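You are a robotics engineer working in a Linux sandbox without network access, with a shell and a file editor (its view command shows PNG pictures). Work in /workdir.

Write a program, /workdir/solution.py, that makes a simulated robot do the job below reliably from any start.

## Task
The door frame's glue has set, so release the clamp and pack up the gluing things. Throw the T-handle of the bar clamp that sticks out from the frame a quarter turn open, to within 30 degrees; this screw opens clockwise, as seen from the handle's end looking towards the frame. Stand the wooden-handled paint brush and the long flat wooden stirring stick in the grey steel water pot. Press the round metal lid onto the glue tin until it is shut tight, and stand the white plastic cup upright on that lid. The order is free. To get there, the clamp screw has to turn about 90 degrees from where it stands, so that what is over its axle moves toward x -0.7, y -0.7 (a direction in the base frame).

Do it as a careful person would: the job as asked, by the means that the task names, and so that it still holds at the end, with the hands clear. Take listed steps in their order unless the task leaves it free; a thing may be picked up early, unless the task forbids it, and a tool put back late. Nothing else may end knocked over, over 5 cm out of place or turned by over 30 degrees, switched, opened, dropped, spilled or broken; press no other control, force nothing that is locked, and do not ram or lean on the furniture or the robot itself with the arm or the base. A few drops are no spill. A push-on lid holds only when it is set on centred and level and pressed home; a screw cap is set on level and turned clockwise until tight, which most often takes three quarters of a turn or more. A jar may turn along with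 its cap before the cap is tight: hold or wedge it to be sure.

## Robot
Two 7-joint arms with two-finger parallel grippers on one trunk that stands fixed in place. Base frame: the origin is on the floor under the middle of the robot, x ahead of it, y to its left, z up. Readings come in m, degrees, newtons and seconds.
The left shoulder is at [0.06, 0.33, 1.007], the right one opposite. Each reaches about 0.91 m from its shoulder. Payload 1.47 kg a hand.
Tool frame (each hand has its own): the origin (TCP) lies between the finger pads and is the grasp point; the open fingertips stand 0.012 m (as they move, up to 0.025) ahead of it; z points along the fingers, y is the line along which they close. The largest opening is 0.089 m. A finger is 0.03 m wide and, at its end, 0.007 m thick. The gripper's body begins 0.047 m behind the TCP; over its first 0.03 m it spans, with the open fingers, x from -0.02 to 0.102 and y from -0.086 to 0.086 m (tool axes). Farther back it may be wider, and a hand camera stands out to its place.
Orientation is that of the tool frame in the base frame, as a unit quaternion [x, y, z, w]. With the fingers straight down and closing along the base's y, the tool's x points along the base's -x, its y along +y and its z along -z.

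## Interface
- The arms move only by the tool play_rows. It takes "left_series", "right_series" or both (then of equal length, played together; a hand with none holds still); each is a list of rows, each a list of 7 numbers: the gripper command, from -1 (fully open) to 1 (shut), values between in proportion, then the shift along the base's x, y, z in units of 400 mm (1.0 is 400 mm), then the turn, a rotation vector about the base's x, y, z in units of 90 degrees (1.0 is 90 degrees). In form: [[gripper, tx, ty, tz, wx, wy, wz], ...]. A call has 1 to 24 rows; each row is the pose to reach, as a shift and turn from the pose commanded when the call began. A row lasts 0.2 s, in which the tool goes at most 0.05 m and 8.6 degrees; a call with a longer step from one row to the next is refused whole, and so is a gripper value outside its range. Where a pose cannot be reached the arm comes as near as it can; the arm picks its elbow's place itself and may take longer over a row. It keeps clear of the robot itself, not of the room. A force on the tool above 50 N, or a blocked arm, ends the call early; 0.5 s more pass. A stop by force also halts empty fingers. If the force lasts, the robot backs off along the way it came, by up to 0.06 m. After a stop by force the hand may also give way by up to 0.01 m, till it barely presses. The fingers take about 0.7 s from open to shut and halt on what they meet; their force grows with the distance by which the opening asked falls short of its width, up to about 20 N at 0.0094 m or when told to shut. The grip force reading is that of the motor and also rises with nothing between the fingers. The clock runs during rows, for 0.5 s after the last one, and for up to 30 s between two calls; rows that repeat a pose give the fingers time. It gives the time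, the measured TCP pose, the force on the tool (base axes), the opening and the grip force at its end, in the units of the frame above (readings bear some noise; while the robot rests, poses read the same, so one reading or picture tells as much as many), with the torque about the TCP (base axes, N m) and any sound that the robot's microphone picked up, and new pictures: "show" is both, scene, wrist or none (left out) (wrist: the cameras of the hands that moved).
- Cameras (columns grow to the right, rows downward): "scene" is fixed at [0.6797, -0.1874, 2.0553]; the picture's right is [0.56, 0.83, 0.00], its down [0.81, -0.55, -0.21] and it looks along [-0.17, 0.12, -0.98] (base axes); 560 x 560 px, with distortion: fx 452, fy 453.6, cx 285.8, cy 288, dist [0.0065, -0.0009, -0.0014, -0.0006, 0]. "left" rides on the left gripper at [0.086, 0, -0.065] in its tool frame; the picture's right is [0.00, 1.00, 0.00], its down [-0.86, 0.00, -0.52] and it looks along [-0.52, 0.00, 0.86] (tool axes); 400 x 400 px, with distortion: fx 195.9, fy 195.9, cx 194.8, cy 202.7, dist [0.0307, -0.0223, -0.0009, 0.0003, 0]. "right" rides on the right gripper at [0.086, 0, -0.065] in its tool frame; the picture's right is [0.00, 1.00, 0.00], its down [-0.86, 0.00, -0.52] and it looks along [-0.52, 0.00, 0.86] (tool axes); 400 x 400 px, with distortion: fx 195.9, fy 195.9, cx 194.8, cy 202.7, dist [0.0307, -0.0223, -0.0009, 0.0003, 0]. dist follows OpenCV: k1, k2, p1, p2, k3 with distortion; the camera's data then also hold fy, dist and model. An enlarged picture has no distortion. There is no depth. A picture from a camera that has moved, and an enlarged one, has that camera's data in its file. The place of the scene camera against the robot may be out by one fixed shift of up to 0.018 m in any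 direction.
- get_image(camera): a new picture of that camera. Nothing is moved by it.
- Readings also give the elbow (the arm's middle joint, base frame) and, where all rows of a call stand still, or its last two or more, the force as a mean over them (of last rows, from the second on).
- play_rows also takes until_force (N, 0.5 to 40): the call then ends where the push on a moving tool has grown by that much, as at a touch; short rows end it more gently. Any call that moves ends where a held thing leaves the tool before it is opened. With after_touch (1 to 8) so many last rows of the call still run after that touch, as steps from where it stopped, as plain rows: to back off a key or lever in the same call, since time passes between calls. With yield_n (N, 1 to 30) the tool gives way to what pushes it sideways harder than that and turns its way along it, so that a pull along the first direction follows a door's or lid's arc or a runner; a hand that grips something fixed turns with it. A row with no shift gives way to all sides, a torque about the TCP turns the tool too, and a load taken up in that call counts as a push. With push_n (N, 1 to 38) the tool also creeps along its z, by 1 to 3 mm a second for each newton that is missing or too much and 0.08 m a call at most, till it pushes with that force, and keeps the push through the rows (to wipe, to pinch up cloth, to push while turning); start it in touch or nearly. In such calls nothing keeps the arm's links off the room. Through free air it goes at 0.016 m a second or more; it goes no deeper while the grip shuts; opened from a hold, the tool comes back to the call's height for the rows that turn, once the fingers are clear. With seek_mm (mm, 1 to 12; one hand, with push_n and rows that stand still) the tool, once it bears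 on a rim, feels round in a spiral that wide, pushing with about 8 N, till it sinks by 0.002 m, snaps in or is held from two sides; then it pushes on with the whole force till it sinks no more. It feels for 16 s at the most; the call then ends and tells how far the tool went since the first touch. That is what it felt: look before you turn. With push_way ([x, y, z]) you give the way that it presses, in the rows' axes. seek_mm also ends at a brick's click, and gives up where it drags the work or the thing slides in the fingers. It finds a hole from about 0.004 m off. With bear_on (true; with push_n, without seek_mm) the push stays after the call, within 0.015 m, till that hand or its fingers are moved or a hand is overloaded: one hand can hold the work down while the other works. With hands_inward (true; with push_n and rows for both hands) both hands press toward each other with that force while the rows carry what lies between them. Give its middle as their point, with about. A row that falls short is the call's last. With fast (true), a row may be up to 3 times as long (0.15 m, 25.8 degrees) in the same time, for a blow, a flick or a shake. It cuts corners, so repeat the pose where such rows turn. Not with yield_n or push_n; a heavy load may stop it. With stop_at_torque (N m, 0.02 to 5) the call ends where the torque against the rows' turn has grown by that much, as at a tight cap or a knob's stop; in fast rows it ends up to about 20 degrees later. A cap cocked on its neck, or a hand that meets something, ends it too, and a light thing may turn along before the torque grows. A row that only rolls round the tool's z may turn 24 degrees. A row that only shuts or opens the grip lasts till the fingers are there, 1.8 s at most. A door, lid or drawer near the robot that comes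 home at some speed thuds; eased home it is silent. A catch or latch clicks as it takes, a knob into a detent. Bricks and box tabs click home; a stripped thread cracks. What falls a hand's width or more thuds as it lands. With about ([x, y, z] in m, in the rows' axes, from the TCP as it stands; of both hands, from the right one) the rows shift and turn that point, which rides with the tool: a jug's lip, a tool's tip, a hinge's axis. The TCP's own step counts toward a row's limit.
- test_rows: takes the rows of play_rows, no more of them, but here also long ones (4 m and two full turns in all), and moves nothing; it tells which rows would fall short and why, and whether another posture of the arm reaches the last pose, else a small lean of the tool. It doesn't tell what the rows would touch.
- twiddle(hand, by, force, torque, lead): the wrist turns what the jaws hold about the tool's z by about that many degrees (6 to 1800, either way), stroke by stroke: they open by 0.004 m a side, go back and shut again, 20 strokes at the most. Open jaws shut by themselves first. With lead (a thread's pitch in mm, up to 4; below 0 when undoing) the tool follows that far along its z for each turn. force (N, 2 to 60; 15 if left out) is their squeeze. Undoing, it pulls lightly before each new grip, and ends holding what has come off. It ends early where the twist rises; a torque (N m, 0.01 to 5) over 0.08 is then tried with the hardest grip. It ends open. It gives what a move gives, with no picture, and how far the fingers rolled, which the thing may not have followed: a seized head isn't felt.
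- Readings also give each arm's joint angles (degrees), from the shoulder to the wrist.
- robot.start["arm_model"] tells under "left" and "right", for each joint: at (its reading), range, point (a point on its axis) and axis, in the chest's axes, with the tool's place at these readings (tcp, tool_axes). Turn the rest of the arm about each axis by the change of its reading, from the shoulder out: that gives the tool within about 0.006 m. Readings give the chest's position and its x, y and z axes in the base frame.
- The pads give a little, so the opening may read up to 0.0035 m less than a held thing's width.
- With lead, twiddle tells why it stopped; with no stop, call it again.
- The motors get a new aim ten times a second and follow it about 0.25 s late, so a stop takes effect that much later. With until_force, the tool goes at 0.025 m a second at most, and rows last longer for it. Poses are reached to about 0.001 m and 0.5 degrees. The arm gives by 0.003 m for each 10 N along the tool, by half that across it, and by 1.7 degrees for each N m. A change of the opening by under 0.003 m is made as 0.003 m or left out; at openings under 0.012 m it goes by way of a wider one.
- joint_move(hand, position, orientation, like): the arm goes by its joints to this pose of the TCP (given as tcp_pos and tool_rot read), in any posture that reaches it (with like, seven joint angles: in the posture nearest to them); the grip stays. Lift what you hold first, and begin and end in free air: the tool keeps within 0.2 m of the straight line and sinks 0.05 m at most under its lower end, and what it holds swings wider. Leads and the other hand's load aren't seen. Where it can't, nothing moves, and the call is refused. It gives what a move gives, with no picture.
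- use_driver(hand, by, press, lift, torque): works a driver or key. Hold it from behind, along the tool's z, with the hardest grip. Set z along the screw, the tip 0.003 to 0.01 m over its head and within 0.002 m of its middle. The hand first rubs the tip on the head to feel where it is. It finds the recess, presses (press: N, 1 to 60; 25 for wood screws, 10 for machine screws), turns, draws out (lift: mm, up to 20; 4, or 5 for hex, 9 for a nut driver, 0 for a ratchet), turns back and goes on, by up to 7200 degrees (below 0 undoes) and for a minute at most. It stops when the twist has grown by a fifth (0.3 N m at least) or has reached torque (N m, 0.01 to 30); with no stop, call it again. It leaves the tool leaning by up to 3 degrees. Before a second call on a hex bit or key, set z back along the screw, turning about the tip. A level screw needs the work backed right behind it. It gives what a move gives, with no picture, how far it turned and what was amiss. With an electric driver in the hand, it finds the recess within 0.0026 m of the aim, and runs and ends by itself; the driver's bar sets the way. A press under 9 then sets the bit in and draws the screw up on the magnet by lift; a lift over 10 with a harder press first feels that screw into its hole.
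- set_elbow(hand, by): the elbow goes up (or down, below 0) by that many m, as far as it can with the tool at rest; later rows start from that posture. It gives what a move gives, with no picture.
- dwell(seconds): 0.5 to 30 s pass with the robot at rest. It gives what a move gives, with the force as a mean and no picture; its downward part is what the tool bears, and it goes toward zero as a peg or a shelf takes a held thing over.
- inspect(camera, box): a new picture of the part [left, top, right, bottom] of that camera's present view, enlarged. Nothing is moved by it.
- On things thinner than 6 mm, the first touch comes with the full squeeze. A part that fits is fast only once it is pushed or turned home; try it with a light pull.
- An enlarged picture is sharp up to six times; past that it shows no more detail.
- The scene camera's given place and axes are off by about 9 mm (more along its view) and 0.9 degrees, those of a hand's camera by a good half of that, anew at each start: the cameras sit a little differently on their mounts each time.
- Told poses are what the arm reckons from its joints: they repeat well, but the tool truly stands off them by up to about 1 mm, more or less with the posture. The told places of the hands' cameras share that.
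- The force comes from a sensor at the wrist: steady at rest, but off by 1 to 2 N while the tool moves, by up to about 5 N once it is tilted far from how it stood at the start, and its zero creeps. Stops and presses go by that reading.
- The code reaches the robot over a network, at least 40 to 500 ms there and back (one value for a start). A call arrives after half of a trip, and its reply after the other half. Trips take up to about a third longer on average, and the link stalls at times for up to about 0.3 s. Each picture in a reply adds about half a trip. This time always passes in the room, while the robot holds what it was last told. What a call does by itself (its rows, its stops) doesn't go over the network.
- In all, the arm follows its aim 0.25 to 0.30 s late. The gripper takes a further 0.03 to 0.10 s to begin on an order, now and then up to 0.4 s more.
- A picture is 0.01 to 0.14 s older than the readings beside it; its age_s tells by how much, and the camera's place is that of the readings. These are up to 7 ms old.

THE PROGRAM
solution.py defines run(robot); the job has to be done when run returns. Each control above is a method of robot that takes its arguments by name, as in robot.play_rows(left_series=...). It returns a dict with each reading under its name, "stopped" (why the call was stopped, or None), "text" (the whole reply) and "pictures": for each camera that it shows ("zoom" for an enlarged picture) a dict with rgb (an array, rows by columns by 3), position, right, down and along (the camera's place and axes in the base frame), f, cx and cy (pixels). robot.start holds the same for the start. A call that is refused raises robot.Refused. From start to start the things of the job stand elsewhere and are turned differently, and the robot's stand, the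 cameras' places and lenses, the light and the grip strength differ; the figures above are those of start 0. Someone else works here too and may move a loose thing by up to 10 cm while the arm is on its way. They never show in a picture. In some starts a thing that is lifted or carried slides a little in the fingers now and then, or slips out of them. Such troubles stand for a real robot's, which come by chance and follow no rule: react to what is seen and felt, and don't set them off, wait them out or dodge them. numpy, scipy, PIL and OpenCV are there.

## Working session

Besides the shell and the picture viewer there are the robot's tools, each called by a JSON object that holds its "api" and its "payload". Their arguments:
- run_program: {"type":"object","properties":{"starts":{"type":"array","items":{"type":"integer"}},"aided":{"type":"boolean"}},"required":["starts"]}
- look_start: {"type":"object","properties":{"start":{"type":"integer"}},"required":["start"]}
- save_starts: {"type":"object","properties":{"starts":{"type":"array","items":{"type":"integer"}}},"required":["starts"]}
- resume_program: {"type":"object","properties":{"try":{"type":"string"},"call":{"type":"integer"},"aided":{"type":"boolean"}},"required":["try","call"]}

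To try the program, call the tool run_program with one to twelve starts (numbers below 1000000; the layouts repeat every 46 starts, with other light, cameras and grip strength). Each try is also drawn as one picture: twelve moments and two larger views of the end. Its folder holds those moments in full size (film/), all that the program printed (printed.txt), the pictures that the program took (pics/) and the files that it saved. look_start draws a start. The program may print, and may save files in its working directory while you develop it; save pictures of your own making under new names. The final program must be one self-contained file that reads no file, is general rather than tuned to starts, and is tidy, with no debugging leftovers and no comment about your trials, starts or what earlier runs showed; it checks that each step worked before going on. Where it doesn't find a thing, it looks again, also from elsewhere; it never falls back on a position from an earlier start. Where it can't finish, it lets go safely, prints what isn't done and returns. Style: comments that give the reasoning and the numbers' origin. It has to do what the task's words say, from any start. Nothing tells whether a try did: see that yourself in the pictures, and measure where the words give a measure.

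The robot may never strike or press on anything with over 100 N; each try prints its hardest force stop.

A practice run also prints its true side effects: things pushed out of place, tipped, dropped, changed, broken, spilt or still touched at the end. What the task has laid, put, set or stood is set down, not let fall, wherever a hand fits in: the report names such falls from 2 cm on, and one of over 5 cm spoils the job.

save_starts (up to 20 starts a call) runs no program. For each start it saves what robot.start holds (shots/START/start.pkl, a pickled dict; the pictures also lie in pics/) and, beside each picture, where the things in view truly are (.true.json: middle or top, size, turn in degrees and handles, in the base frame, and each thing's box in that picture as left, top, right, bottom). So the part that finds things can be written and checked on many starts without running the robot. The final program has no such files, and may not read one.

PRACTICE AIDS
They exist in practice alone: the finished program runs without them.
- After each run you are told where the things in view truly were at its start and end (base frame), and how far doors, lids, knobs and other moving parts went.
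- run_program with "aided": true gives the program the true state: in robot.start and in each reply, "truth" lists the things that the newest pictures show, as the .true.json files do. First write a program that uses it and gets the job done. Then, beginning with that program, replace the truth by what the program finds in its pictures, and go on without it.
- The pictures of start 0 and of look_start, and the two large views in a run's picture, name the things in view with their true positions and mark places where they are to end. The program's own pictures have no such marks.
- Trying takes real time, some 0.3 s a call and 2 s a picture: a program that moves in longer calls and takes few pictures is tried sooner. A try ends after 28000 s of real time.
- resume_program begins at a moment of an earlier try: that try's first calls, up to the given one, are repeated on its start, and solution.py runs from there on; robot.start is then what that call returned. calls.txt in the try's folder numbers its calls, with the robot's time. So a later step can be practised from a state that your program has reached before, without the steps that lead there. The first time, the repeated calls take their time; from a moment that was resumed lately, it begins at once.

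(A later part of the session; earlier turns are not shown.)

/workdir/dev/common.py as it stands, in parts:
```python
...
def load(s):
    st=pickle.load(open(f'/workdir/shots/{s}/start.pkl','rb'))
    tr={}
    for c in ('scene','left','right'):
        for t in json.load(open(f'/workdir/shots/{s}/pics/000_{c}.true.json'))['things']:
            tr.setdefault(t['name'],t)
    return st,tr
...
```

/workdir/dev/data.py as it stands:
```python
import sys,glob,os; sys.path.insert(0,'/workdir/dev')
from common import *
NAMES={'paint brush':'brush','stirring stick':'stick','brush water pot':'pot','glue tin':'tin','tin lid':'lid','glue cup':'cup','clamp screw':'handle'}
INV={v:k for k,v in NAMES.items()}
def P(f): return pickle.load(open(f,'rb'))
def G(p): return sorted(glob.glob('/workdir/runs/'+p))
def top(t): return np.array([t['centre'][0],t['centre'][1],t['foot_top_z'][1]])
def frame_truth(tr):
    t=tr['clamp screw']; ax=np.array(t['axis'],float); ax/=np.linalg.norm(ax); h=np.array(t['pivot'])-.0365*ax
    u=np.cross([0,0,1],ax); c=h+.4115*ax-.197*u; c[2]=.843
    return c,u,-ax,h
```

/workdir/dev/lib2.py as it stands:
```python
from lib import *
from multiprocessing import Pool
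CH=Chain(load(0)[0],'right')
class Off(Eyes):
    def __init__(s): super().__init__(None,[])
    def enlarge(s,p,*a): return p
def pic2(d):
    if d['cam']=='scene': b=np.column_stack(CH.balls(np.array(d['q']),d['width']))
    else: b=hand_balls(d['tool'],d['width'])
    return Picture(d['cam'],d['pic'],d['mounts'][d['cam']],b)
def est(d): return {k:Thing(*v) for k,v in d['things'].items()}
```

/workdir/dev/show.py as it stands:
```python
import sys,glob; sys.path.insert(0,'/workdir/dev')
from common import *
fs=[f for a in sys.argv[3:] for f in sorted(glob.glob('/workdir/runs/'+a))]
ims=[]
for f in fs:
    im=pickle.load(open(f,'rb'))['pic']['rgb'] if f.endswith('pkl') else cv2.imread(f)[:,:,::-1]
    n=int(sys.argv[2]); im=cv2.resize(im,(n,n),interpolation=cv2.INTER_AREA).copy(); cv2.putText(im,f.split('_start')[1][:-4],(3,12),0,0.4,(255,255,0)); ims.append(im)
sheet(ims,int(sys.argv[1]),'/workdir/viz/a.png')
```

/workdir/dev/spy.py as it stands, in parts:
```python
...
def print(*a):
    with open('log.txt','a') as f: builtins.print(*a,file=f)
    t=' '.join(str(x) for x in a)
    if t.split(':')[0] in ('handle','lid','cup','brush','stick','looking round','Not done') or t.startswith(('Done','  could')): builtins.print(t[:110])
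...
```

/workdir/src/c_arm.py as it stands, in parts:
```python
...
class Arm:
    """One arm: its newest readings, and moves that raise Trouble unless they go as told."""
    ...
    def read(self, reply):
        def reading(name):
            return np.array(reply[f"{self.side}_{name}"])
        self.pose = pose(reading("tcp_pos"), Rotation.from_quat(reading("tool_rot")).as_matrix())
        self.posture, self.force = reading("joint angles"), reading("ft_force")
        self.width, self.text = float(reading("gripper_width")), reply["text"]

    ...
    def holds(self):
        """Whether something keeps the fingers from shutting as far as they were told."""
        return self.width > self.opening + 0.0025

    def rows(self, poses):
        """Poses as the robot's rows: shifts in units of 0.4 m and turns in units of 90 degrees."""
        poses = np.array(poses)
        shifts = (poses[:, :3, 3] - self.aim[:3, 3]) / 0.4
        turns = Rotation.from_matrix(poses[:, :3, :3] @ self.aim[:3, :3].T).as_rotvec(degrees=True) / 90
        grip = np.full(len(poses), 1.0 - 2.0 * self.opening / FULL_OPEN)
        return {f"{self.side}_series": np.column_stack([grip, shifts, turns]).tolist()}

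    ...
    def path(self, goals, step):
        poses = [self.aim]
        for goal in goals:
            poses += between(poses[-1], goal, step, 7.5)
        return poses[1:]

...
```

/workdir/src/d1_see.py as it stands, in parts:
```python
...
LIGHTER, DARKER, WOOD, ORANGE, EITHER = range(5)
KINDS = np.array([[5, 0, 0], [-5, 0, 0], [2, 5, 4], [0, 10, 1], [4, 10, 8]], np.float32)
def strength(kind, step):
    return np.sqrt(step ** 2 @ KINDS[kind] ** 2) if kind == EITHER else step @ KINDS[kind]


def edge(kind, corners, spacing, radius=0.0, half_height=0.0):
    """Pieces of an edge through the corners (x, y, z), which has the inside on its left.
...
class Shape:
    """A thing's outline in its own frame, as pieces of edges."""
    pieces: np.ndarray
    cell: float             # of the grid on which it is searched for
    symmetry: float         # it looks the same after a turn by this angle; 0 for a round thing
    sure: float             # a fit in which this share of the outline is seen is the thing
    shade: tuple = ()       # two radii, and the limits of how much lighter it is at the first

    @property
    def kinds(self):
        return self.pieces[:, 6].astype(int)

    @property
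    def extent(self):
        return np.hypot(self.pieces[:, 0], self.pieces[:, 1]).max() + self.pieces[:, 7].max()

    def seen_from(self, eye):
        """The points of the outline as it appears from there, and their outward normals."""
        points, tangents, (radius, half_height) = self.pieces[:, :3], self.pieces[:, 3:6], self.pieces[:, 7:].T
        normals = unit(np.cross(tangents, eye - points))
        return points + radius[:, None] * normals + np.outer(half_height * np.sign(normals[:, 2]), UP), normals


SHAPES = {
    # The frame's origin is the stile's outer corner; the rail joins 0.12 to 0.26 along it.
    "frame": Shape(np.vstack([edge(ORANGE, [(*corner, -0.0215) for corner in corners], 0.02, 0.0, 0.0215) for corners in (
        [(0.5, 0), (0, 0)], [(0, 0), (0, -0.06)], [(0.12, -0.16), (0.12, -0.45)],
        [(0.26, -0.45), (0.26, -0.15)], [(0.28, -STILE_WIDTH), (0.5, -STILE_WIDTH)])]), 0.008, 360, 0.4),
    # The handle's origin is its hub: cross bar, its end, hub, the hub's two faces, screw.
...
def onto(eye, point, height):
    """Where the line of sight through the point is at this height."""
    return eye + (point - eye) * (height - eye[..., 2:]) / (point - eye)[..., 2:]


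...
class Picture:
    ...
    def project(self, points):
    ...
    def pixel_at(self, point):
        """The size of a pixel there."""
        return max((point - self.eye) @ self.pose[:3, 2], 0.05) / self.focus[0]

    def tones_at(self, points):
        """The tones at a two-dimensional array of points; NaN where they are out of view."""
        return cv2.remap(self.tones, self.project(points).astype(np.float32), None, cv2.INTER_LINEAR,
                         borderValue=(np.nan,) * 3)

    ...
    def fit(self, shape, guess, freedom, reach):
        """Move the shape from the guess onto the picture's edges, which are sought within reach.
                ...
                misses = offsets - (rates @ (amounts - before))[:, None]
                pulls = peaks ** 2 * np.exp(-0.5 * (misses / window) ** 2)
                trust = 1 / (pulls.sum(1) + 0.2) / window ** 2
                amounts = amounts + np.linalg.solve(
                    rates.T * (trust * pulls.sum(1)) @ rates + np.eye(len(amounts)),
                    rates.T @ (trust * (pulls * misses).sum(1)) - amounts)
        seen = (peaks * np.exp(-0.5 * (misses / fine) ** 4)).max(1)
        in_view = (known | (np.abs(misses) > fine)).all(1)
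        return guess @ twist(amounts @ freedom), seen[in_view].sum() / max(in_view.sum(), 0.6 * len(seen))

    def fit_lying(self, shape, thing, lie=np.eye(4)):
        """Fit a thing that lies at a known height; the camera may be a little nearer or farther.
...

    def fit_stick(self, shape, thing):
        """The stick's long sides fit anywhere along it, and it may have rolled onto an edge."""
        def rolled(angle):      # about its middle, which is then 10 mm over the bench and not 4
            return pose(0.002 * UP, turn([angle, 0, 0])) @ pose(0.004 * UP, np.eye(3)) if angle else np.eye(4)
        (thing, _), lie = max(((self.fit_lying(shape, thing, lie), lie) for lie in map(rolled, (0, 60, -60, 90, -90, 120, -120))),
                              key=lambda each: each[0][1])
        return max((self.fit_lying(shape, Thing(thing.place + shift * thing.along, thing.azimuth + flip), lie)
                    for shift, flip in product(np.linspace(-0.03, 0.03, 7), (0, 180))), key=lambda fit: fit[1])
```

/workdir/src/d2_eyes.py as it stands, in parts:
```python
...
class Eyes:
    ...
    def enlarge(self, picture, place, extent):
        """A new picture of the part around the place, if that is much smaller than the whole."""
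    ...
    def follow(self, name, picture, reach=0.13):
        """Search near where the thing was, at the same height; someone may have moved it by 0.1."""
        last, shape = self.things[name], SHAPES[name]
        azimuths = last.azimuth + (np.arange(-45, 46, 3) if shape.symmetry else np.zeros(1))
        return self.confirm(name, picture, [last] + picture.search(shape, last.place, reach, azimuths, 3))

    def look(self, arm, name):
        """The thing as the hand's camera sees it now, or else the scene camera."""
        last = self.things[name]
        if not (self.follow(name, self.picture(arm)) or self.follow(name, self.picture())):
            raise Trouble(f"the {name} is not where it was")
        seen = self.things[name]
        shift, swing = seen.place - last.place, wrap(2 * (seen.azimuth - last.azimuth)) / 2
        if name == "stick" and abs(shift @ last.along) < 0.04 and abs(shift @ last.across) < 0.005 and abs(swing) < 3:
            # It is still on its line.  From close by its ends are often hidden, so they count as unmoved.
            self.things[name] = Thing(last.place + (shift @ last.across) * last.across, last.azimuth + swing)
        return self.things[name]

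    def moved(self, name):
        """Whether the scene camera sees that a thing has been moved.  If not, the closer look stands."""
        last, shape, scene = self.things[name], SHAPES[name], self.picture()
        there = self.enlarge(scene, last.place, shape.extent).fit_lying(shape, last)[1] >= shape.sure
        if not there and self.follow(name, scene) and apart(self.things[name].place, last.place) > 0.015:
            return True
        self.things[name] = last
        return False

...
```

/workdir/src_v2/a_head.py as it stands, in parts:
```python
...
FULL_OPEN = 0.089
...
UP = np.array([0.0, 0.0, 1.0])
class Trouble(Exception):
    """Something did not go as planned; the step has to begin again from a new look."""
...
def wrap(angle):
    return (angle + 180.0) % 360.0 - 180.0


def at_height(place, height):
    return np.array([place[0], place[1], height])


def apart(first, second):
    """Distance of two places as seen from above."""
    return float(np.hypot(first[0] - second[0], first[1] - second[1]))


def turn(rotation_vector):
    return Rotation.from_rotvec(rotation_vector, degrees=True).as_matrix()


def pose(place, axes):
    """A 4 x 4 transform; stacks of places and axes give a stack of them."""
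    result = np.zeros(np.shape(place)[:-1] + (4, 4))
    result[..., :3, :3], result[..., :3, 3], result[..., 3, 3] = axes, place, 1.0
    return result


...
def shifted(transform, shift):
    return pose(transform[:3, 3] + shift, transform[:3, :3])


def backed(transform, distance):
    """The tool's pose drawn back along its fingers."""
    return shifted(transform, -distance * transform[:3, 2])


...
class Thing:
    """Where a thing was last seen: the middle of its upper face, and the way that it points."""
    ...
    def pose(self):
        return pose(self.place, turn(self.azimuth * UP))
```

View /workdir/viz/a.png

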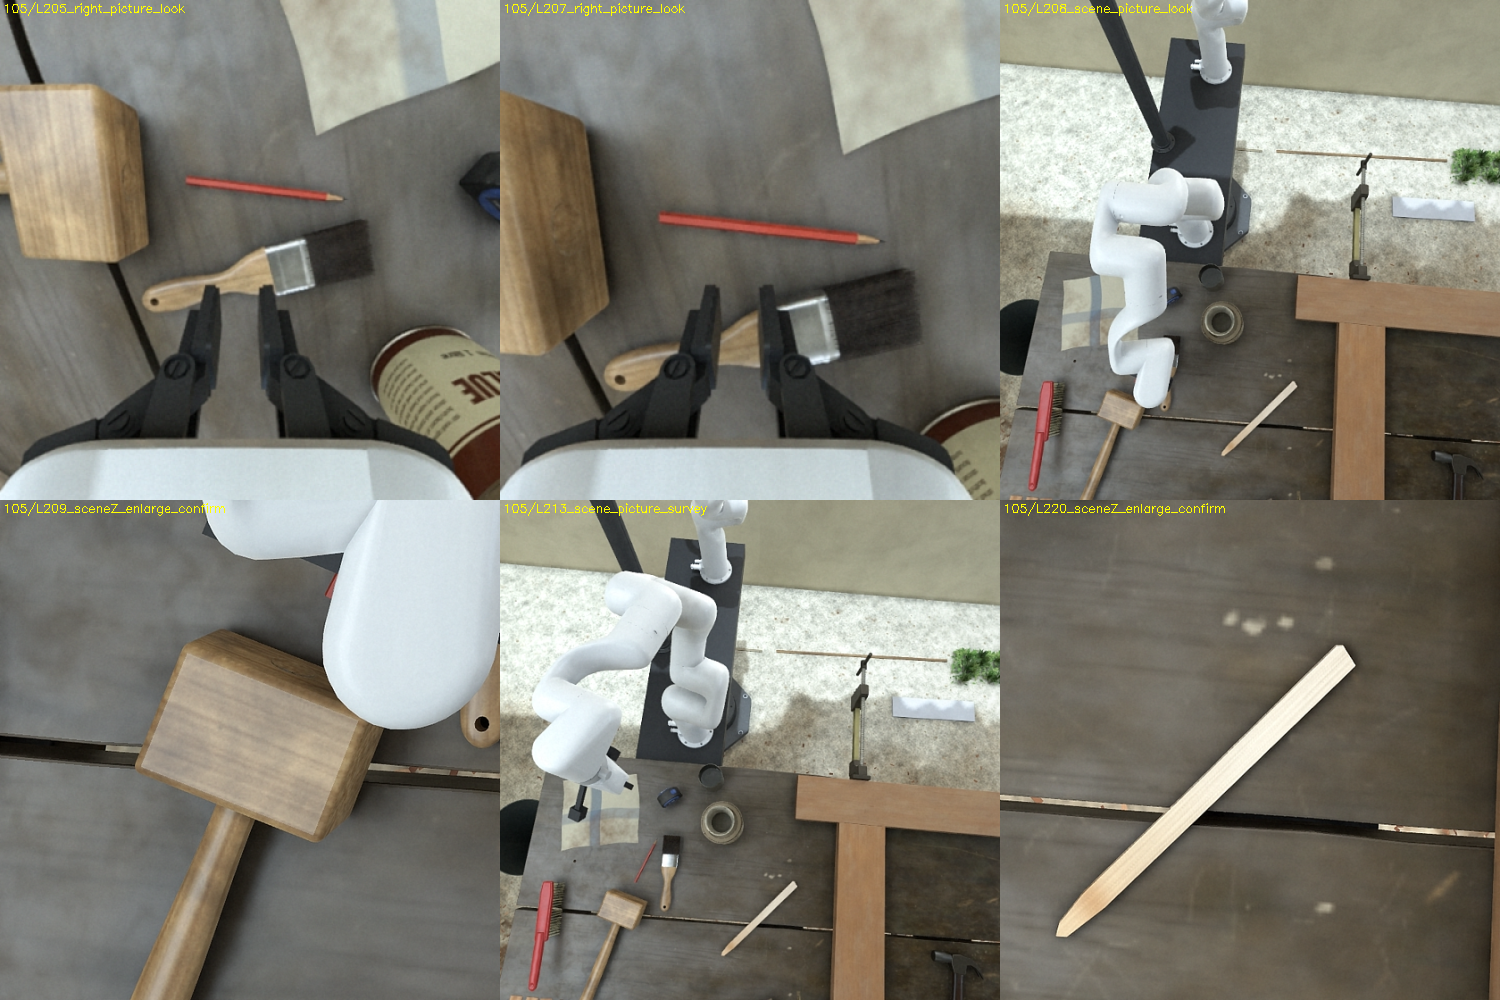

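```bash
cd /workdir; cat dev/lib.py; cat > /tmp/t1.py <<'E'
import sys; sys.path.insert(0,'/workdir/dev')
from lib2 import *
import glob
for pat in ['020_start105/L220*','020_start105/L201*','020_start107/L089*','020_start113/L057*','020_start102/L068*','020_start103/L163*']:
    f=glob.glob('/workdir/runs/'+pat)[0]; d=pickle.load(open(f,'rb')); p=pic2(d); t=d['all']['stirring stick']
    th=Thing(at_height(t['centre'],0.808),t['yaw'])
    print(pat,'pixel',round(p.pixel_at(th.place)*1000,2),t['centre'],t['yaw'],t.get('tilt'),t.get('size'))
    for flip in (0,180):
        g,s=p.fit_lying(SHAPES['stick'],Thing(th.place,th.azimuth+flip)); e=(g.place-th.place)*1000
        print('   flip',flip,'score %.2f'%s,'err',(e@th.along).round(1),(e@th.across).round(1))
    g,s=p.fit_stick(SHAPES['stick'],th); e=(g.place-th.place)*1000; print('   fit_stick %.2f'%s,(e@th.along).round(1),(e@th.across).round(1),round(wrap(g.azimuth-th.azimuth)))
    ys=np.arange(-16,17,1.)*0.001
    pts=th.place+np.linspace(-.1,.08,30)[:,None,None]*th.along+ys[None,:,None]*th.across
    to=np.nanmean(p.tones_at(pts),0); print('   L',(to[:,0]-to[0,0]).round(2)); print('   W',((to-to[0])@KINDS[WOOD]).round(1))
E
python3 /tmp/t1.py
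```

```text
import sys,time; sys.path.insert(0,'/workdir/dev')
from data import *
exec(''.join(open(f'/workdir/src/{n}.py').read() for n in ('a_head','b_plan','c_arm','d1_see','d2_eyes')))
np.set_printoptions(suppress=True,precision=3,linewidth=170)
def true_things(tr):
    out={}
    for k,t in tr.items():
        n=NAMES.get(k)
        if n=='handle':
            c,u,v,h=frame_truth(tr); out['handle']=Thing(at_height(h,AXLE),bearing(-v)); out['frame']=Thing(c,bearing(u))
        elif n: out[n]=Thing(top(t),t['yaw'] if n in('brush','stick') else 0.0)
    return out
def hand_balls(tool,width):
    b=np.vstack([finger_balls(width),HAND_BALLS[:6]]); return np.column_stack([apply(tool,b[:,:3]),b[:,3]])
def pic_of(d):
    b=hand_balls(d['tool'],d['width']) if d.get('tool') is not None and d['cam']!='scene' else NO_LOAD
    return Picture(d['cam'],d['pic'],np.zeros(6),b)
020_start105/L220* pixel 0.68 [0.335, -0.917, 0.804] -133.0 0 [0.302, 0.021, 0.008]
   flip 0 score 0.93 err 1.1 1.1
   flip 180 score 0.54 err -2.3 1.3
   fit_stick 0.94 1.2 1.1 0
   L [ 0.   -0.02 -0.04 -0.08 -0.17 -0.23 -0.02  0.58  0.93  0.91  0.91  0.92  0.9   0.9   0.92  0.92  0.92  0.91  0.92  0.92  0.92  0.92  0.9   0.92  0.89  0.9   0.81 -0.62
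 -0.49 -0.4  -0.31 -0.25 -0.23]
   W [ 0.  -0.1 -0.1 -0.2 -0.4 -0.4  0.1  1.1  1.6  1.6  1.6  1.6  1.6  1.6  1.6  1.6  1.6  1.6  1.6  1.6  1.6  1.6  1.6  1.6  1.6  1.6  1.3 -0.7 -0.9 -0.9 -0.7 -0.5 -0.5]
020_start105/L201* pixel 0.87 [0.335, -0.917, 0.804] -133.0 0 [0.302, 0.021, 0.008]
   flip 0 score 0.98 err 0.9 1.1
   flip 180 score 0.57 err -4.7 1.2
   fit_stick 0.98 0.9 1.1 0
   L [ 0.   -0.01 -0.04 -0.08 -0.12 -0.16 -0.18  0.19  0.76  0.87  0.86  0.86  0.86  0.85  0.86  0.86  0.86  0.86  0.86  0.87  0.87  0.86  0.85  0.85  0.85  0.85  0.82  0.38
 -0.38 -0.47 -0.35 -0.26 -0.23]
   W [ 0.  -0.  -0.1 -0.2 -0.3 -0.4 -0.3  0.3  1.3  1.6  1.6  1.6  1.6  1.6  1.6  1.6  1.6  1.6  1.6  1.6  1.6  1.6  1.6  1.6  1.6  1.5  1.5  0.7 -0.7 -0.9 -0.8 -0.6 -0.5]
020_start107/L089* pixel 0.61 [0.742, -0.712, 0.804] -91.0 0 [0.302, 0.021, 0.008]
   flip 0 score 0.97 err -1.2 -1.9
   flip 180 score 0.66 err -21.2 -1.5
   fit_stick 0.96 -1.3 -1.9 0
   L [ 0.   -0.04 -0.25  0.78  0.75  1.26  1.29  1.29  1.3   1.29  1.28  1.3   1.29  1.3   1.3   1.29  1.3   1.3   1.3   1.29  1.29  1.27  1.29  1.06  0.35 -0.16  0.05  0.11
  0.16  0.2   0.19  0.19  0.24]
   W [ 0.  -0.1 -0.1  1.3  1.5  2.1  2.2  2.2  2.2  2.2  2.2  2.2  2.2  2.2  2.2  2.2  2.2  2.2  2.2  2.2  2.2  2.2  2.2  1.8  0.8 -0.3 -0.   0.1  0.2  0.3  0.3  0.3  0.4]
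020_start113/L057* pixel 0.63 [0.798, -0.377, 0.804] -149.0 0 [0.302, 0.021, 0.008]
   flip 0 score 0.99 err -0.2 1.0
   flip 180 score 0.57 err 0.8 1.2
   fit_stick 1.00 -1.8 -1.7 0
   L [ 0.   -0.09 -0.19 -0.16  0.12  0.49  0.6   0.76  1.02  1.1   1.09  1.1   1.09  1.09  1.09  1.1   1.1   1.1   1.1   1.1   1.1   1.1   1.09  1.09  1.09  1.09  1.    0.17
  0.13  0.17  0.19  0.22  0.25]
   W [ 0.  -0.2 -0.3 -0.2  0.3  1.1  1.3  1.5  1.8  1.8  1.8  1.8  1.8  1.8  1.8  1.8  1.8  1.8  1.8  1.8  1.8  1.8  1.8  1.8  1.8  1.8  1.6  0.4  0.1  0.2  0.3  0.3  0.4]
020_start102/L068* pixel 0.87 [0.289, -0.967, 0.804] -16.0 0 [0.302, 0.021, 0.008]
   flip 0 score 0.97 err 2.6 -0.7
   flip 180 score 0.57 err -3.7 -0.6
   fit_stick 0.96 2.5 -0.7 0
   L [ 0.   -0.04 -0.08 -0.11 -0.18  0.1   0.77  0.94  0.94  0.94  0.93  0.92  0.93  0.93  0.94  0.93  0.93  0.94  0.94  0.94  0.92  0.92  0.91  0.91  0.93  0.64 -0.06 -0.33
 -0.26 -0.2  -0.16 -0.11 -0.07]
   W [ 0.  -0.1 -0.2 -0.3 -0.2  0.5  1.4  1.8  1.8  1.8  1.8  1.8  1.8  1.8  1.8  1.8  1.8  1.8  1.8  1.8  1.8  1.8  1.8  1.8  1.7  1.3  0.3 -0.4 -0.4 -0.3 -0.2 -0.1  0. ]
020_start103/L163* pixel 0.65 [0.791, -0.422, 0.804] -32.0 0 [0.302, 0.021, 0.008]
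   flip 0 score 0.87 err 5.0 -1.2
   flip 180 score 0.60 err -0.2 -1.0
   fit_stick 0.96 -6.0 -0.4 0
   L [ 0.   -0.03 -0.04 -0.06 -0.1  -0.09  0.84  1.02  1.    1.01  1.    0.99  1.01  1.01  1.01  1.    1.    1.01  1.01  1.01  0.99  1.    0.99  0.98  1.01  0.55  0.18 -0.63
 -0.48 -0.42 -0.33 -0.23 -0.12]
   W [ 0.  -0.  -0.1 -0.2 -0.3  0.2  1.6  2.   2.   2.   2.   2.   2.   2.   2.   2.   2.   2.   2.   2.   2.   2.   2.   2.   2.   1.4  0.6 -0.4 -0.6 -0.5 -0.3 -0.2 -0. ]
```

```bash
cd /workdir; sed -n 165,182p runs/020_start109/calls.txt | cut -c1-200; grep -n "#1[67][0-9]\|cup" runs/020_start109/log.txt | sed -n 1,40p | cut -c1-220; echo; sed -n 153,166p runs/020_start93/calls.txt | cut -c1-200; ls runs/020_start109/ | grep -v pkl; ls runs/020_start109/L1[678]*; cat dev/trk.py
```

```text
165 180.3 s joint_move
166 180.4 s test_rows
167 180.4 s get_image
168 181.8 s play_rows
169 181.8 s get_image
170 183.7 s play_rows
171 187.9 s play_rows
172 189.6 s play_rows
173 191.2 s play_rows
174 192.4 s play_rows
175 194.0 s play_rows
176 195.6 s play_rows
177 198.2 s joint_move
178 200.8 s joint_move
179 200.9 s get_image
180 201.4 s inspect
181 203.4 s joint_move
182 206.0 s joint_move
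3:    #10 scene cup err -17.0 15.5 0.0 az 0.0 s 0.80
12:    #21 right cup err -20.1 -8.7 0.0 az 0.0 s 0.84
16:    #26 right cup not seen
20:    #30 right cup err -4.8 4.1 0.0 az 0.0 s 0.74
24:    #36 right cup err -8.9 -4.7 0.0 az 0.0 s 0.73
28:    #42 right cup err -12.5 1.5 0.0 az 0.0 s 0.73
32:    #50 scene cup err -0.8 1.4 0.0 az 0.0 s 0.81
43:    #77 scene cup err -0.8 1.5 0.0 az 0.0 s 0.81
68:    #156 scene cup err -0.8 1.4 0.0 az 0.0 s 0.81
70:    #160 scene pot err -0.9 0.5 0.0 az 0.0 s 0.78
72:    #161 scene brush err 1.5 -0.2 0.0 az 0.0 s 0.88
74:    #162 scene stick err 1.9 -0.8 0.0 az 0.4 s 0.98
76:    #167 right cup err 0.3 2.0 0.0 az 0.0 s 0.58
77:    #169 right cup err 0.0 1.9 0.0 az 0.0 s 0.55
78:cup: it slipped out of the fingers
79:  #174(173) MOVED glue cup [ 0.888 -0.314  0.867] -> [ 0.97  -0.328  0.834] rel [-0.018  0.001  0.026] -> [0.03  0.015 0.101] tilt 83 yaw 91.0 w 0.0887
80:    #180 scene cup not seen
81:    #184 right cup not seen
82:    #188 right cup not seen
83:    #190 right cup not seen
84:    #193 right cup not seen
85:    #195 right cup not seen
86:    #197 right cup not seen
93:survey ['handle', 'lid'] ['cup']
104:    #242 scene cup not seen
105:    #246 right cup not seen
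106:    #250 right cup not seen
107:    #252 right cup not seen
108:    #255 right cup not seen
109:    #257 right cup not seen
110:    #259 right cup not seen
116:survey ['brush', 'handle', 'lid'] ['cup']
130:    #312 scene cup not seen
131:    #316 right cup not seen
132:    #320 right cup not seen
133:    #322 right cup not seen
134:    #326 right cup not seen
135:    #330 right cup not seen
136:    #334 right cup not seen
141:survey ['brush', 'handle', 'lid', 'stick'] ['cup']

153 194.6 s test_rows
154 194.8 s get_image
155 197.1 s play_rows
156 197.3 s get_image
157 198.6 s play_rows
158 202.8 s play_rows
159 204.1 s play_rows
160 205.8 s play_rows
161 207.2 s play_rows
162 208.6 s play_rows
163 210.3 s play_rows
164 213.2 s joint_move
165 216.1 s joint_move
166 216.3 s get_image
calls.txt
film
film.png
log.txt
pics
printed.txt
solution.py
runs/020_start109/L160_sceneZ_enlarge_confirm.pkl
runs/020_start109/L161_sceneZ_enlarge_confirm.pkl
runs/020_start109/L162_sceneZ_enlarge_confirm.pkl
runs/020_start109/L167_right_picture_look.pkl
runs/020_start109/L169_right_picture_look.pkl
runs/020_start109/L179_scene_picture_survey.pkl
runs/020_start109/L180_sceneZ_enlarge_confirm.pkl
runs/020_start109/L183_right_picture_view.pkl
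runs/020_start109/L184_rightZ_enlarge_confirm.pkl
runs/020_start109/L186_right_picture_view.pkl
runs/020_start109/L187_rightZ_enlarge_confirm.pkl
runs/020_start109/L188_rightZ_enlarge_confirm.pkl
import sys; sys.path.insert(0,'/workdir/dev')
from lib import *
run,name,a,b=sys.argv[1],sys.argv[2],int(sys.argv[3]),int(sys.argv[4])
for f in G(run+'/L*.pkl'):
    n=int(f.split('/L')[1][:3])
    if a<=n<=b and 'Z_' not in f:
        d=P(f); t=d['all'][INV[name]]; T=d['tool']
        print(f.split('/L')[1][:22],t['centre'],t['yaw'],t['tilt'],'tool',T[:3,3],'z',T[:3,2].round(2),'y',T[:3,1].round(2))
```

```bash
cd /workdir; cat dev/build.py; cat > dev/x_cup.py <<'E'
def run(robot):
    arm=Arm(robot,'right')
    def tell(tag,r):
        t=[t for t in r.get('truth',[]) if t['name']=='glue cup']
        print(tag,r['right_gripper_width'],r['right_grip_force'],r['right_ft_force'],r['stopped'],t and (t[0]['centre'],t[0]['tilt']))
    def play(poses,tag):
        r=robot.play_rows(**arm.rows(poses)); arm.read(r); arm.aim=poses[-1]; tell(tag,r)
    print(arm.pose[:3,2],arm.place)
    for o in (0.071,0.068,0.065):
        arm.opening=o; play([arm.aim]*2,'grip %g'%o)
        low=arm.aim
        play(arm.path([shifted(low,0.03*UP)],0.01),' lifted')
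        play([arm.aim]*3,' wait')
        play(arm.path([low],0.01),' down')
        arm.opening=FULL_OPEN; play([arm.aim]*2,' open')
    play(arm.path([backed(arm.aim,0.08)],0.02),'back')
    for o in (0.071,0.068,0.065):
        arm.opening=o; play([arm.aim]*2,'empty %g'%o)
        play([arm.aim]*2,'empty %g'%o)
        arm.opening=FULL_OPEN; play([arm.aim]*2,' open')
E
python3 dev/build.py dev/x_cup.py
```

```text
import sys,glob
# usage: build.py [extra dev files...]  -> solution.py
parts=sorted(glob.glob('/workdir/src/*.py'))
only=[a[1:] for a in sys.argv[1:] if a.startswith('+')]
if only: parts=[p for p in parts if p.split('/')[-1][0] in only[0]]
parts+=[a for a in sys.argv[1:] if not a.startswith('+')]
open('/workdir/solution.py','w').write(''.join(open(p).read() for p in parts))
```

{"api": "resume_program", "payload": {"try": "020_start109", "call": 171, "aided": true}}

```text
start 109: the program ran to its end; ended at 223 s after 25 calls; force stops 0; side effects: none; picture: runs/021_start109/film.png
truly, at the start (base frame, m): clamp screw middle [0.495, 0.322, 0.824], turned to -0.0 degrees (shut -5400.0, open 1980.0); paint brush middle [0.573, -0.361, 0.808], turned 135.0 degrees; brush water pot middle [0.507, -0.412, 0.847], turned -141.0 degrees; glue tin middle [0.542, -0.163, 0.869], turned 155.0 degrees; stirring stick middle [0.809, -0.488, 0.804], turned 170.0 degrees; glue cup middle [0.887, -0.315, 0.838], turned 127.0 degrees; tin lid middle [0.665, -0.085, 0.847], turned 45.0 degrees; tape measure middle [0.354, -0.396, 0.833], turned 85.0 degrees
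truly, at the end (base frame, m): clamp screw middle [0.496, 0.321, 0.824], turned to 90.3 degrees (shut -5400.0, open 1980.0); paint brush middle [0.573, -0.361, 0.808], turned 135.0 degrees; brush water pot middle [0.507, -0.412, 0.847], turned -141.0 degrees; glue tin middle [0.542, -0.162, 0.869], turned 155.0 degrees; stirring stick middle [0.809, -0.488, 0.804], turned 170.0 degrees; glue cup middle [0.889, -0.314, 0.838], turned 128.0 degrees; tin lid middle [0.542, -0.162, 0.938], turned 45.0 degrees; sill rail middle [1.051, -0.232, 0.822], turned 135.0 degrees; packing block middle [0.998, -0.648, 0.82], turned 72.0 degrees
truly, parts that move: clamp screw turns from -5400 (shut) to 1980 (open) degrees: -0 at the start, -0 to 90.3 on the way, 90.3 at the end; clamp jaw slides from -60 (shut) to 22 (open) mm: -0 at the start, -0 to 1 on the way, 1 at the end
[ 0.57593058  0.00562723 -0.81747923] [ 0.8869 -0.3127  0.8678]
grip 0.071 0.0739 7.9 [-0.1, 0.7, 2.4] None ([0.887, -0.313, 0.838], 0)
 lifted 0.0735 7.7 [0.0, 0.5, 0.1] None ([0.887, -0.314, 0.867], 0)
 wait 0.0735 7.6 [-0.2, 0.4, 0.3] None ([0.887, -0.314, 0.867], 0)
 down 0.0739 8.8 [-0.4, 0.9, 2.8] None ([0.887, -0.314, 0.838], 0)
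 open 0.0887 0.1 [-0.3, 0.7, 0.2] None ([0.887, -0.314, 0.838], 0)
grip 0.068 0.0728 13.1 [-0.5, 0.7, 0.7] None ([0.888, -0.314, 0.838], 0)
 lifted 0.0728 13.4 [-0.4, 0.7, 0.3] None ([0.888, -0.313, 0.867], 0)
 wait 0.0728 13.3 [-0.4, 0.7, 0.2] None ([0.888, -0.313, 0.867], 0)
 down 0.0728 13.0 [0.2, 0.8, 1.1] None ([0.888, -0.313, 0.838], 0)
 open 0.0887 0.1 [-0.2, 0.7, 0.3] None ([0.888, -0.313, 0.838], 0)
grip 0.065 0.0716 23.0 [-0.2, 0.7, 2.8] None ([0.889, -0.313, 0.838], 0)
 lifted 0.0716 22.8 [-0.1, 0.8, 0.1] None ([0.888, -0.314, 0.866], 0)
 wait 0.0716 22.5 [0.0, 0.8, 0.0] None ([0.889, -0.314, 0.866], 0)
 down 0.0716 22.8 [0.5, 0.6, 2.1] None ([0.889, -0.314, 0.838], 0)
 open 0.0887 0.0 [0.1, 0.6, 0.3] None ([0.889, -0.314, 0.838], 0)
back 0.0887 0.1 [-0.4, 0.5, 0.4] None ([0.889, -0.314, 0.838], 0)
empty 0.071 0.0709 0.0 [-0.7, 0.7, 0.3] None ([0.889, -0.314, 0.838], 0)
empty 0.071 0.0709 0.2 [-0.6, 0.7, 0.3] None ([0.889, -0.314, 0.838], 0)
 open 0.0887 0.1 [-0.4, 0.6, 0.3] None ([0.889, -0.314, 0.838], 0)
empty 0.068 0.068 0.0 [-0.5, 0.8, 0.4] None ([0.889, -0.314, 0.838], 0)
empty 0.068 0.068 0.1 [-0.3, 0.5, 0.4] None ([0.889, -0.314, 0.838], 0)
 open 0.0887 0.0 [-0.4, 0.7, 0.3] None ([0.889, -0.314, 0.838], 0)
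empty 0.065 0.0648 0.1 [-0.6, 0.5, 0.2] None ([0.889, -0.314, 0.838], 0)
empty 0.065 0.0648 0.1 [-0.6, 0.8, 0.4] None ([0.889, -0.314, 0.838], 0)
 open 0.0887 0.2 [-0.5, 0.6, 0.3] None ([0.889, -0.314, 0.838], 0)
```

```bash
cd /workdir; ls runs/020_start107/L17[0-9]* runs/020_start107/L3[01]*; python3 dev/show.py 4 400 '020_start107/L17[456]*' '020_start107/L30[0-9]*in_hand*' '020_start107/L31[0-7]*'
```

```text
runs/020_start107/L174_scene_picture_moved.pkl
runs/020_start107/L175_sceneZ_enlarge_moved.pkl
runs/020_start107/L176_sceneZ_enlarge_confirm.pkl
runs/020_start107/L305_right_picture_in_hand.pkl
runs/020_start107/L309_scene_picture_moved.pkl
runs/020_start107/L310_sceneZ_enlarge_moved.pkl
runs/020_start107/L311_right_picture_in_hand.pkl
runs/020_start107/L314_scene_picture_moved.pkl
runs/020_start107/L315_sceneZ_enlarge_moved.pkl
runs/020_start107/L316_sceneZ_enlarge_confirm.pkl
runs/020_start107/L317_sceneZ_enlarge_confirm.pkl
```

View /workdir/viz/a.png

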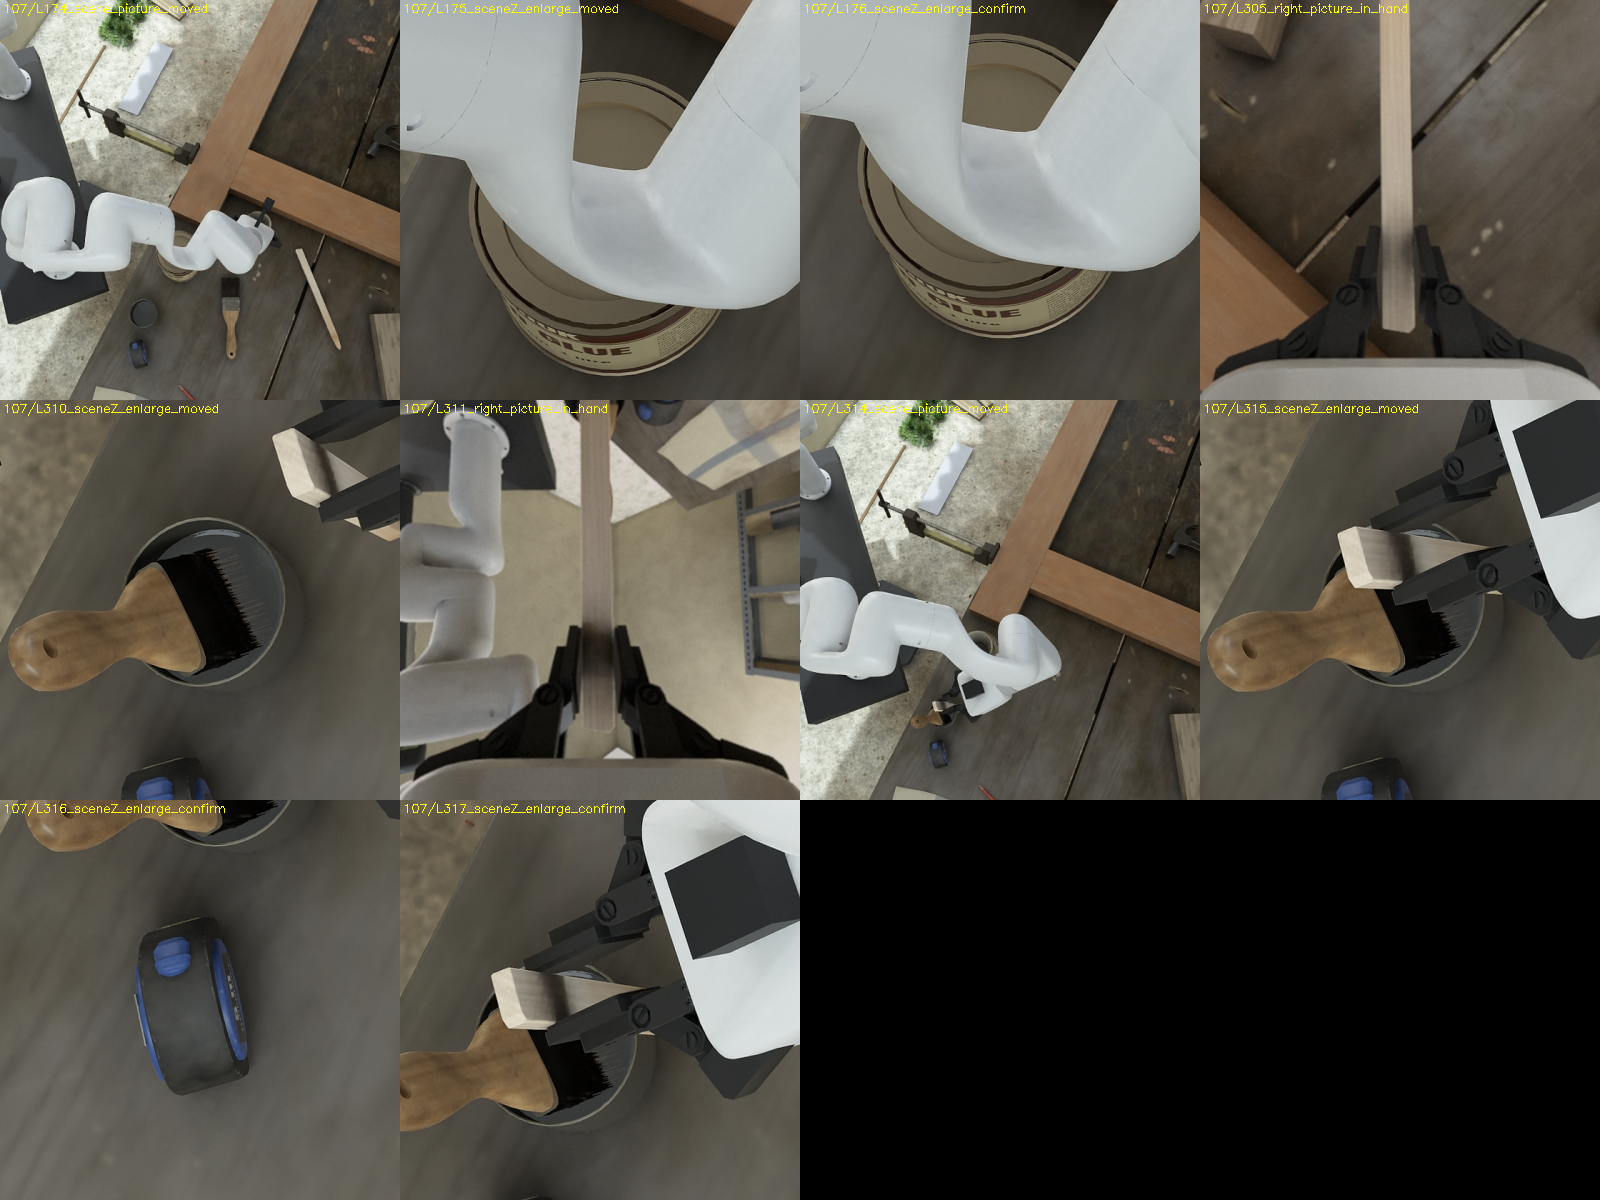

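```bash
cd /workdir; cp -r src src_v3; cat > /tmp/ed.py <<'E'
import re
def sub(f,a,b):
    p='/workdir/src/'+f; s=open(p).read(); assert s.count(a)==1,(f,a,s.count(a)); open(p,'w').write(s.replace(a,b))
E
cat > /tmp/e1.py <<'E'
exec(open('/tmp/ed.py').read())
sub('c_arm.py','''        """Whether something keeps the fingers from shutting as far as they were told."""
        return self.width > self.opening + 0.0025''','''        """Whether something keeps the fingers from shutting as told; empty ones get there to 0.3 mm."""
        return self.width > self.opening + 0.0012''')
sub('d1_see.py','''    shade: tuple = ()       # two radii, and the limits of how much lighter it is at the first
''','''    shade: tuple = ()       # two radii, and the limits of how much lighter it is at the first
    shown: float = 0.6      # with less than this share in view, the hidden rest counts against it
''')
sub('d1_see.py','0.6 * len(seen))','shape.shown * len(seen))')
s=open('/workdir/src/d1_see.py').read()
i=s.index('    def fit_stick')
s=s[:i]+'''    def fit_stick(self, shape, thing):
        """The stick's long sides fit anywhere along it, so its ends are sought in the tones on its line.

        Either end may be the pointed one, and it may have rolled onto an edge.
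        """
        def rolled(angle):      # about its middle, which is then 10 mm over the bench and not 4
            return pose(0.002 * UP, turn([angle, 0, 0])) @ pose(0.004 * UP, np.eye(3)) if angle else np.eye(4)
        thing, runs = self.fit_lying(shape, thing)[0], np.arange(-0.3, 0.3, 0.002)
        line = thing.place + np.outer(runs, thing.along)
        left, middle, right = self.tones_at(np.array([line + aside * thing.across for aside in (0.02, 0.0, -0.02)]))
        wood = np.nan_to_num(strength(WOOD, middle - (left + right) / 2).clip(0, 1) - 0.5)
        covered = np.convolve(wood, np.ones(round(shape.extent / 0.001)), "same")
        place = line[np.argmax(covered - 20 * np.abs(runs))]        # with both ends hidden it stays put
        return max((self.fit_lying(shape, Thing(place, thing.azimuth + flip), rolled(angle))
                    for angle, flip in product((0, 60, -60, 90, -90, 120, -120), (0, 180))), key=lambda fit: fit[1])
'''
open('/workdir/src/d1_see.py','w').write(s)
sub('d2_eyes.py','''    def look(self, arm, name):
        """The thing as the hand's camera sees it now, or else the scene camera."""
        last = self.things[name]
        if not (self.follow(name, self.picture(arm)) or self.follow(name, self.picture())):
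            raise Trouble(f"the {name} is not where it was")
''','''    def unmoved(self, name, picture):
        """Whether a thing that may be mostly hidden by the robot shows where it was."""
        last, shape = self.things[name], replace(SHAPES[name], shown=0.2)
        seen, score = picture.fit_lying(shape, last)
        return score >= shape.sure and apart(seen.place, last.place) < 0.008

    def look(self, arm, name):
        """The thing as the hand's camera sees it now, or else the scene camera."""
        last, picture = self.things[name], self.picture(arm)
        if not (self.follow(name, picture) or self.unmoved(name, picture) or self.follow(name, self.picture())):
            raise Trouble(f"the {name} is not where it was")
''')
sub('d2_eyes.py','''        last, shape, scene = self.things[name], SHAPES[name], self.picture()
        there = self.enlarge(scene, last.place, shape.extent).fit_lying(shape, last)[1] >= shape.sure
''','''        last, scene = self.things[name], self.picture()
        there = self.unmoved(name, self.enlarge(scene, last.place, SHAPES[name].extent))
''')
E
python3 /tmp/e1.py
cat > /tmp/t1.py <<'E'
import sys; sys.path.insert(0,'/workdir/dev')
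from lib2 import *
import glob
for pat,name in [('020_start105/L207*','brush'),('020_start105/L231*','brush'),('020_start107/L175*','lid'),('020_start107/L204*','lid')]:
    f=glob.glob('/workdir/runs/'+pat)[0]; d=pickle.load(open(f,'rb')); p=pic2(d); th=est(d)[name]
    for sh in (0.6,0.3,0.2,0.01):
        g,s=p.fit_lying(replace(SHAPES[name],shown=sh),th); print(pat,sh,round(s,2),(g.place-th.place)*1000)
# all 'moved' zooms
for f in G('0[12][90]_*/L*Z_enlarge_moved.pkl'):
    d=P(f); p=pic2(d); e=est(d)
    c=onto(p.eye,p.eye+p.pose[:3,:3]@np.r_[(p.size/2-p.middle)/p.focus,1],0.9)
    name=min(('lid','tin','pot'),key=lambda n:np.linalg.norm(p.project(e[n].place)-p.size/2))
    r=[p.fit_lying(replace(SHAPES[name],shown=sh),e[name]) for sh in (0.6,0.2)]
    if r[0][1]<SHAPES[name].sure: print(f[14:],name,[round(s,2) for g,s in r],((r[1][0].place-e[name].place)*1000).round(1))
E
python3 /tmp/t1.py
```

```text
020_start105/L207* 0.6 0.49 [-1.187 -0.03   0.   ]
020_start105/L207* 0.3 0.78 [-1.187 -0.03   0.   ]
020_start105/L207* 0.2 0.78 [-1.187 -0.03   0.   ]
020_start105/L207* 0.01 0.78 [-1.187 -0.03   0.   ]
020_start105/L231* 0.6 0.47 [-1.163  0.299  0.   ]
020_start105/L231* 0.3 0.74 [-1.163  0.299  0.   ]
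020_start105/L231* 0.2 0.74 [-1.163  0.299  0.   ]
020_start105/L231* 0.01 0.74 [-1.163  0.299  0.   ]
020_start107/L175* 0.6 0.0 [0.118 0.09  0.   ]
020_start107/L175* 0.3 0.0 [0.118 0.09  0.   ]
020_start107/L175* 0.2 0.0 [0.118 0.09  0.   ]
020_start107/L175* 0.01 0.0 [0.118 0.09  0.   ]
020_start107/L204* 0.6 0.0 [0.048 0.038 0.   ]
020_start107/L204* 0.3 0.0 [0.048 0.038 0.   ]
020_start107/L204* 0.2 0.0 [0.048 0.038 0.   ]
020_start107/L204* 0.01 0.0 [0.048 0.038 0.   ]
020_start102/L198_sceneZ_enlarge_moved.pkl lid [np.float64(0.0), np.float64(0.0)] [-4.5 -0.8  0. ]
020_start106/L195_sceneZ_enlarge_moved.pkl lid [np.float64(0.0), np.float64(0.0)] [0.3 0.4 0. ]
020_start107/L175_sceneZ_enlarge_moved.pkl lid [np.float64(0.0), np.float64(0.0)] [0.1 0.1 0. ]
020_start107/L204_sceneZ_enlarge_moved.pkl lid [np.float64(0.0), np.float64(0.0)] [0. 0. 0.]
020_start107/L233_sceneZ_enlarge_moved.pkl lid [np.float64(0.0), np.float64(0.0)] [0.3 0.2 0. ]
020_start107/L315_sceneZ_enlarge_moved.pkl pot [np.float64(0.0), np.float64(0.0)] [-0.2  0.   0. ]
020_start109/L223_sceneZ_enlarge_moved.pkl pot [np.float64(0.59), np.float64(1.0)] [-0.3  0.2  0. ]
020_start109/L232_sceneZ_enlarge_moved.pkl pot [np.float64(0.08), np.float64(0.25)] [-0.8 -2.7  0. ]
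020_start109/L300_sceneZ_enlarge_moved.pkl pot [np.float64(0.68), np.float64(0.68)] [-0.1 -0.1  0. ]
020_start110/L163_sceneZ_enlarge_moved.pkl lid [np.float64(0.09), np.float64(0.12)] [-0.1 -0.1  0. ]
020_start111/L227_sceneZ_enlarge_moved.pkl pot [np.float64(0.08), np.float64(0.08)] [1.2 1.4 0. ]
020_start93/L183_sceneZ_enlarge_moved.pkl lid [np.float64(0.35), np.float64(0.75)] [-0.1  0.2  0. ]
020_start94/L195_sceneZ_enlarge_moved.pkl pot [np.float64(0.46), np.float64(0.73)] [ 0.1 -0.2  0. ]
020_start94/L203_sceneZ_enlarge_moved.pkl pot [np.float64(0.14), np.float64(0.42)] [-0.4 -0.2  0. ]
020_start94/L245_sceneZ_enlarge_moved.pkl pot [np.float64(0.15), np.float64(0.21)] [-0.2 -0.5  0. ]
020_start94/L251_sceneZ_enlarge_moved.pkl pot [np.float64(0.38), np.float64(1.0)] [-0.3  0.2  0. ]
020_start95/L221_sceneZ_enlarge_moved.pkl pot [np.float64(0.0), np.float64(0.0)] [0. 0. 0.]
020_start95/L228_sceneZ_enlarge_moved.pkl pot [np.float64(0.0), np.float64(0.0)] [0. 0. 0.]
020_start95/L261_sceneZ_enlarge_moved.pkl pot [np.float64(0.0), np.float64(0.0)] [0. 0. 0.]
020_start95/L270_sceneZ_enlarge_moved.pkl pot [np.float64(0.0), np.float64(0.0)] [0. 0. 0.]
```

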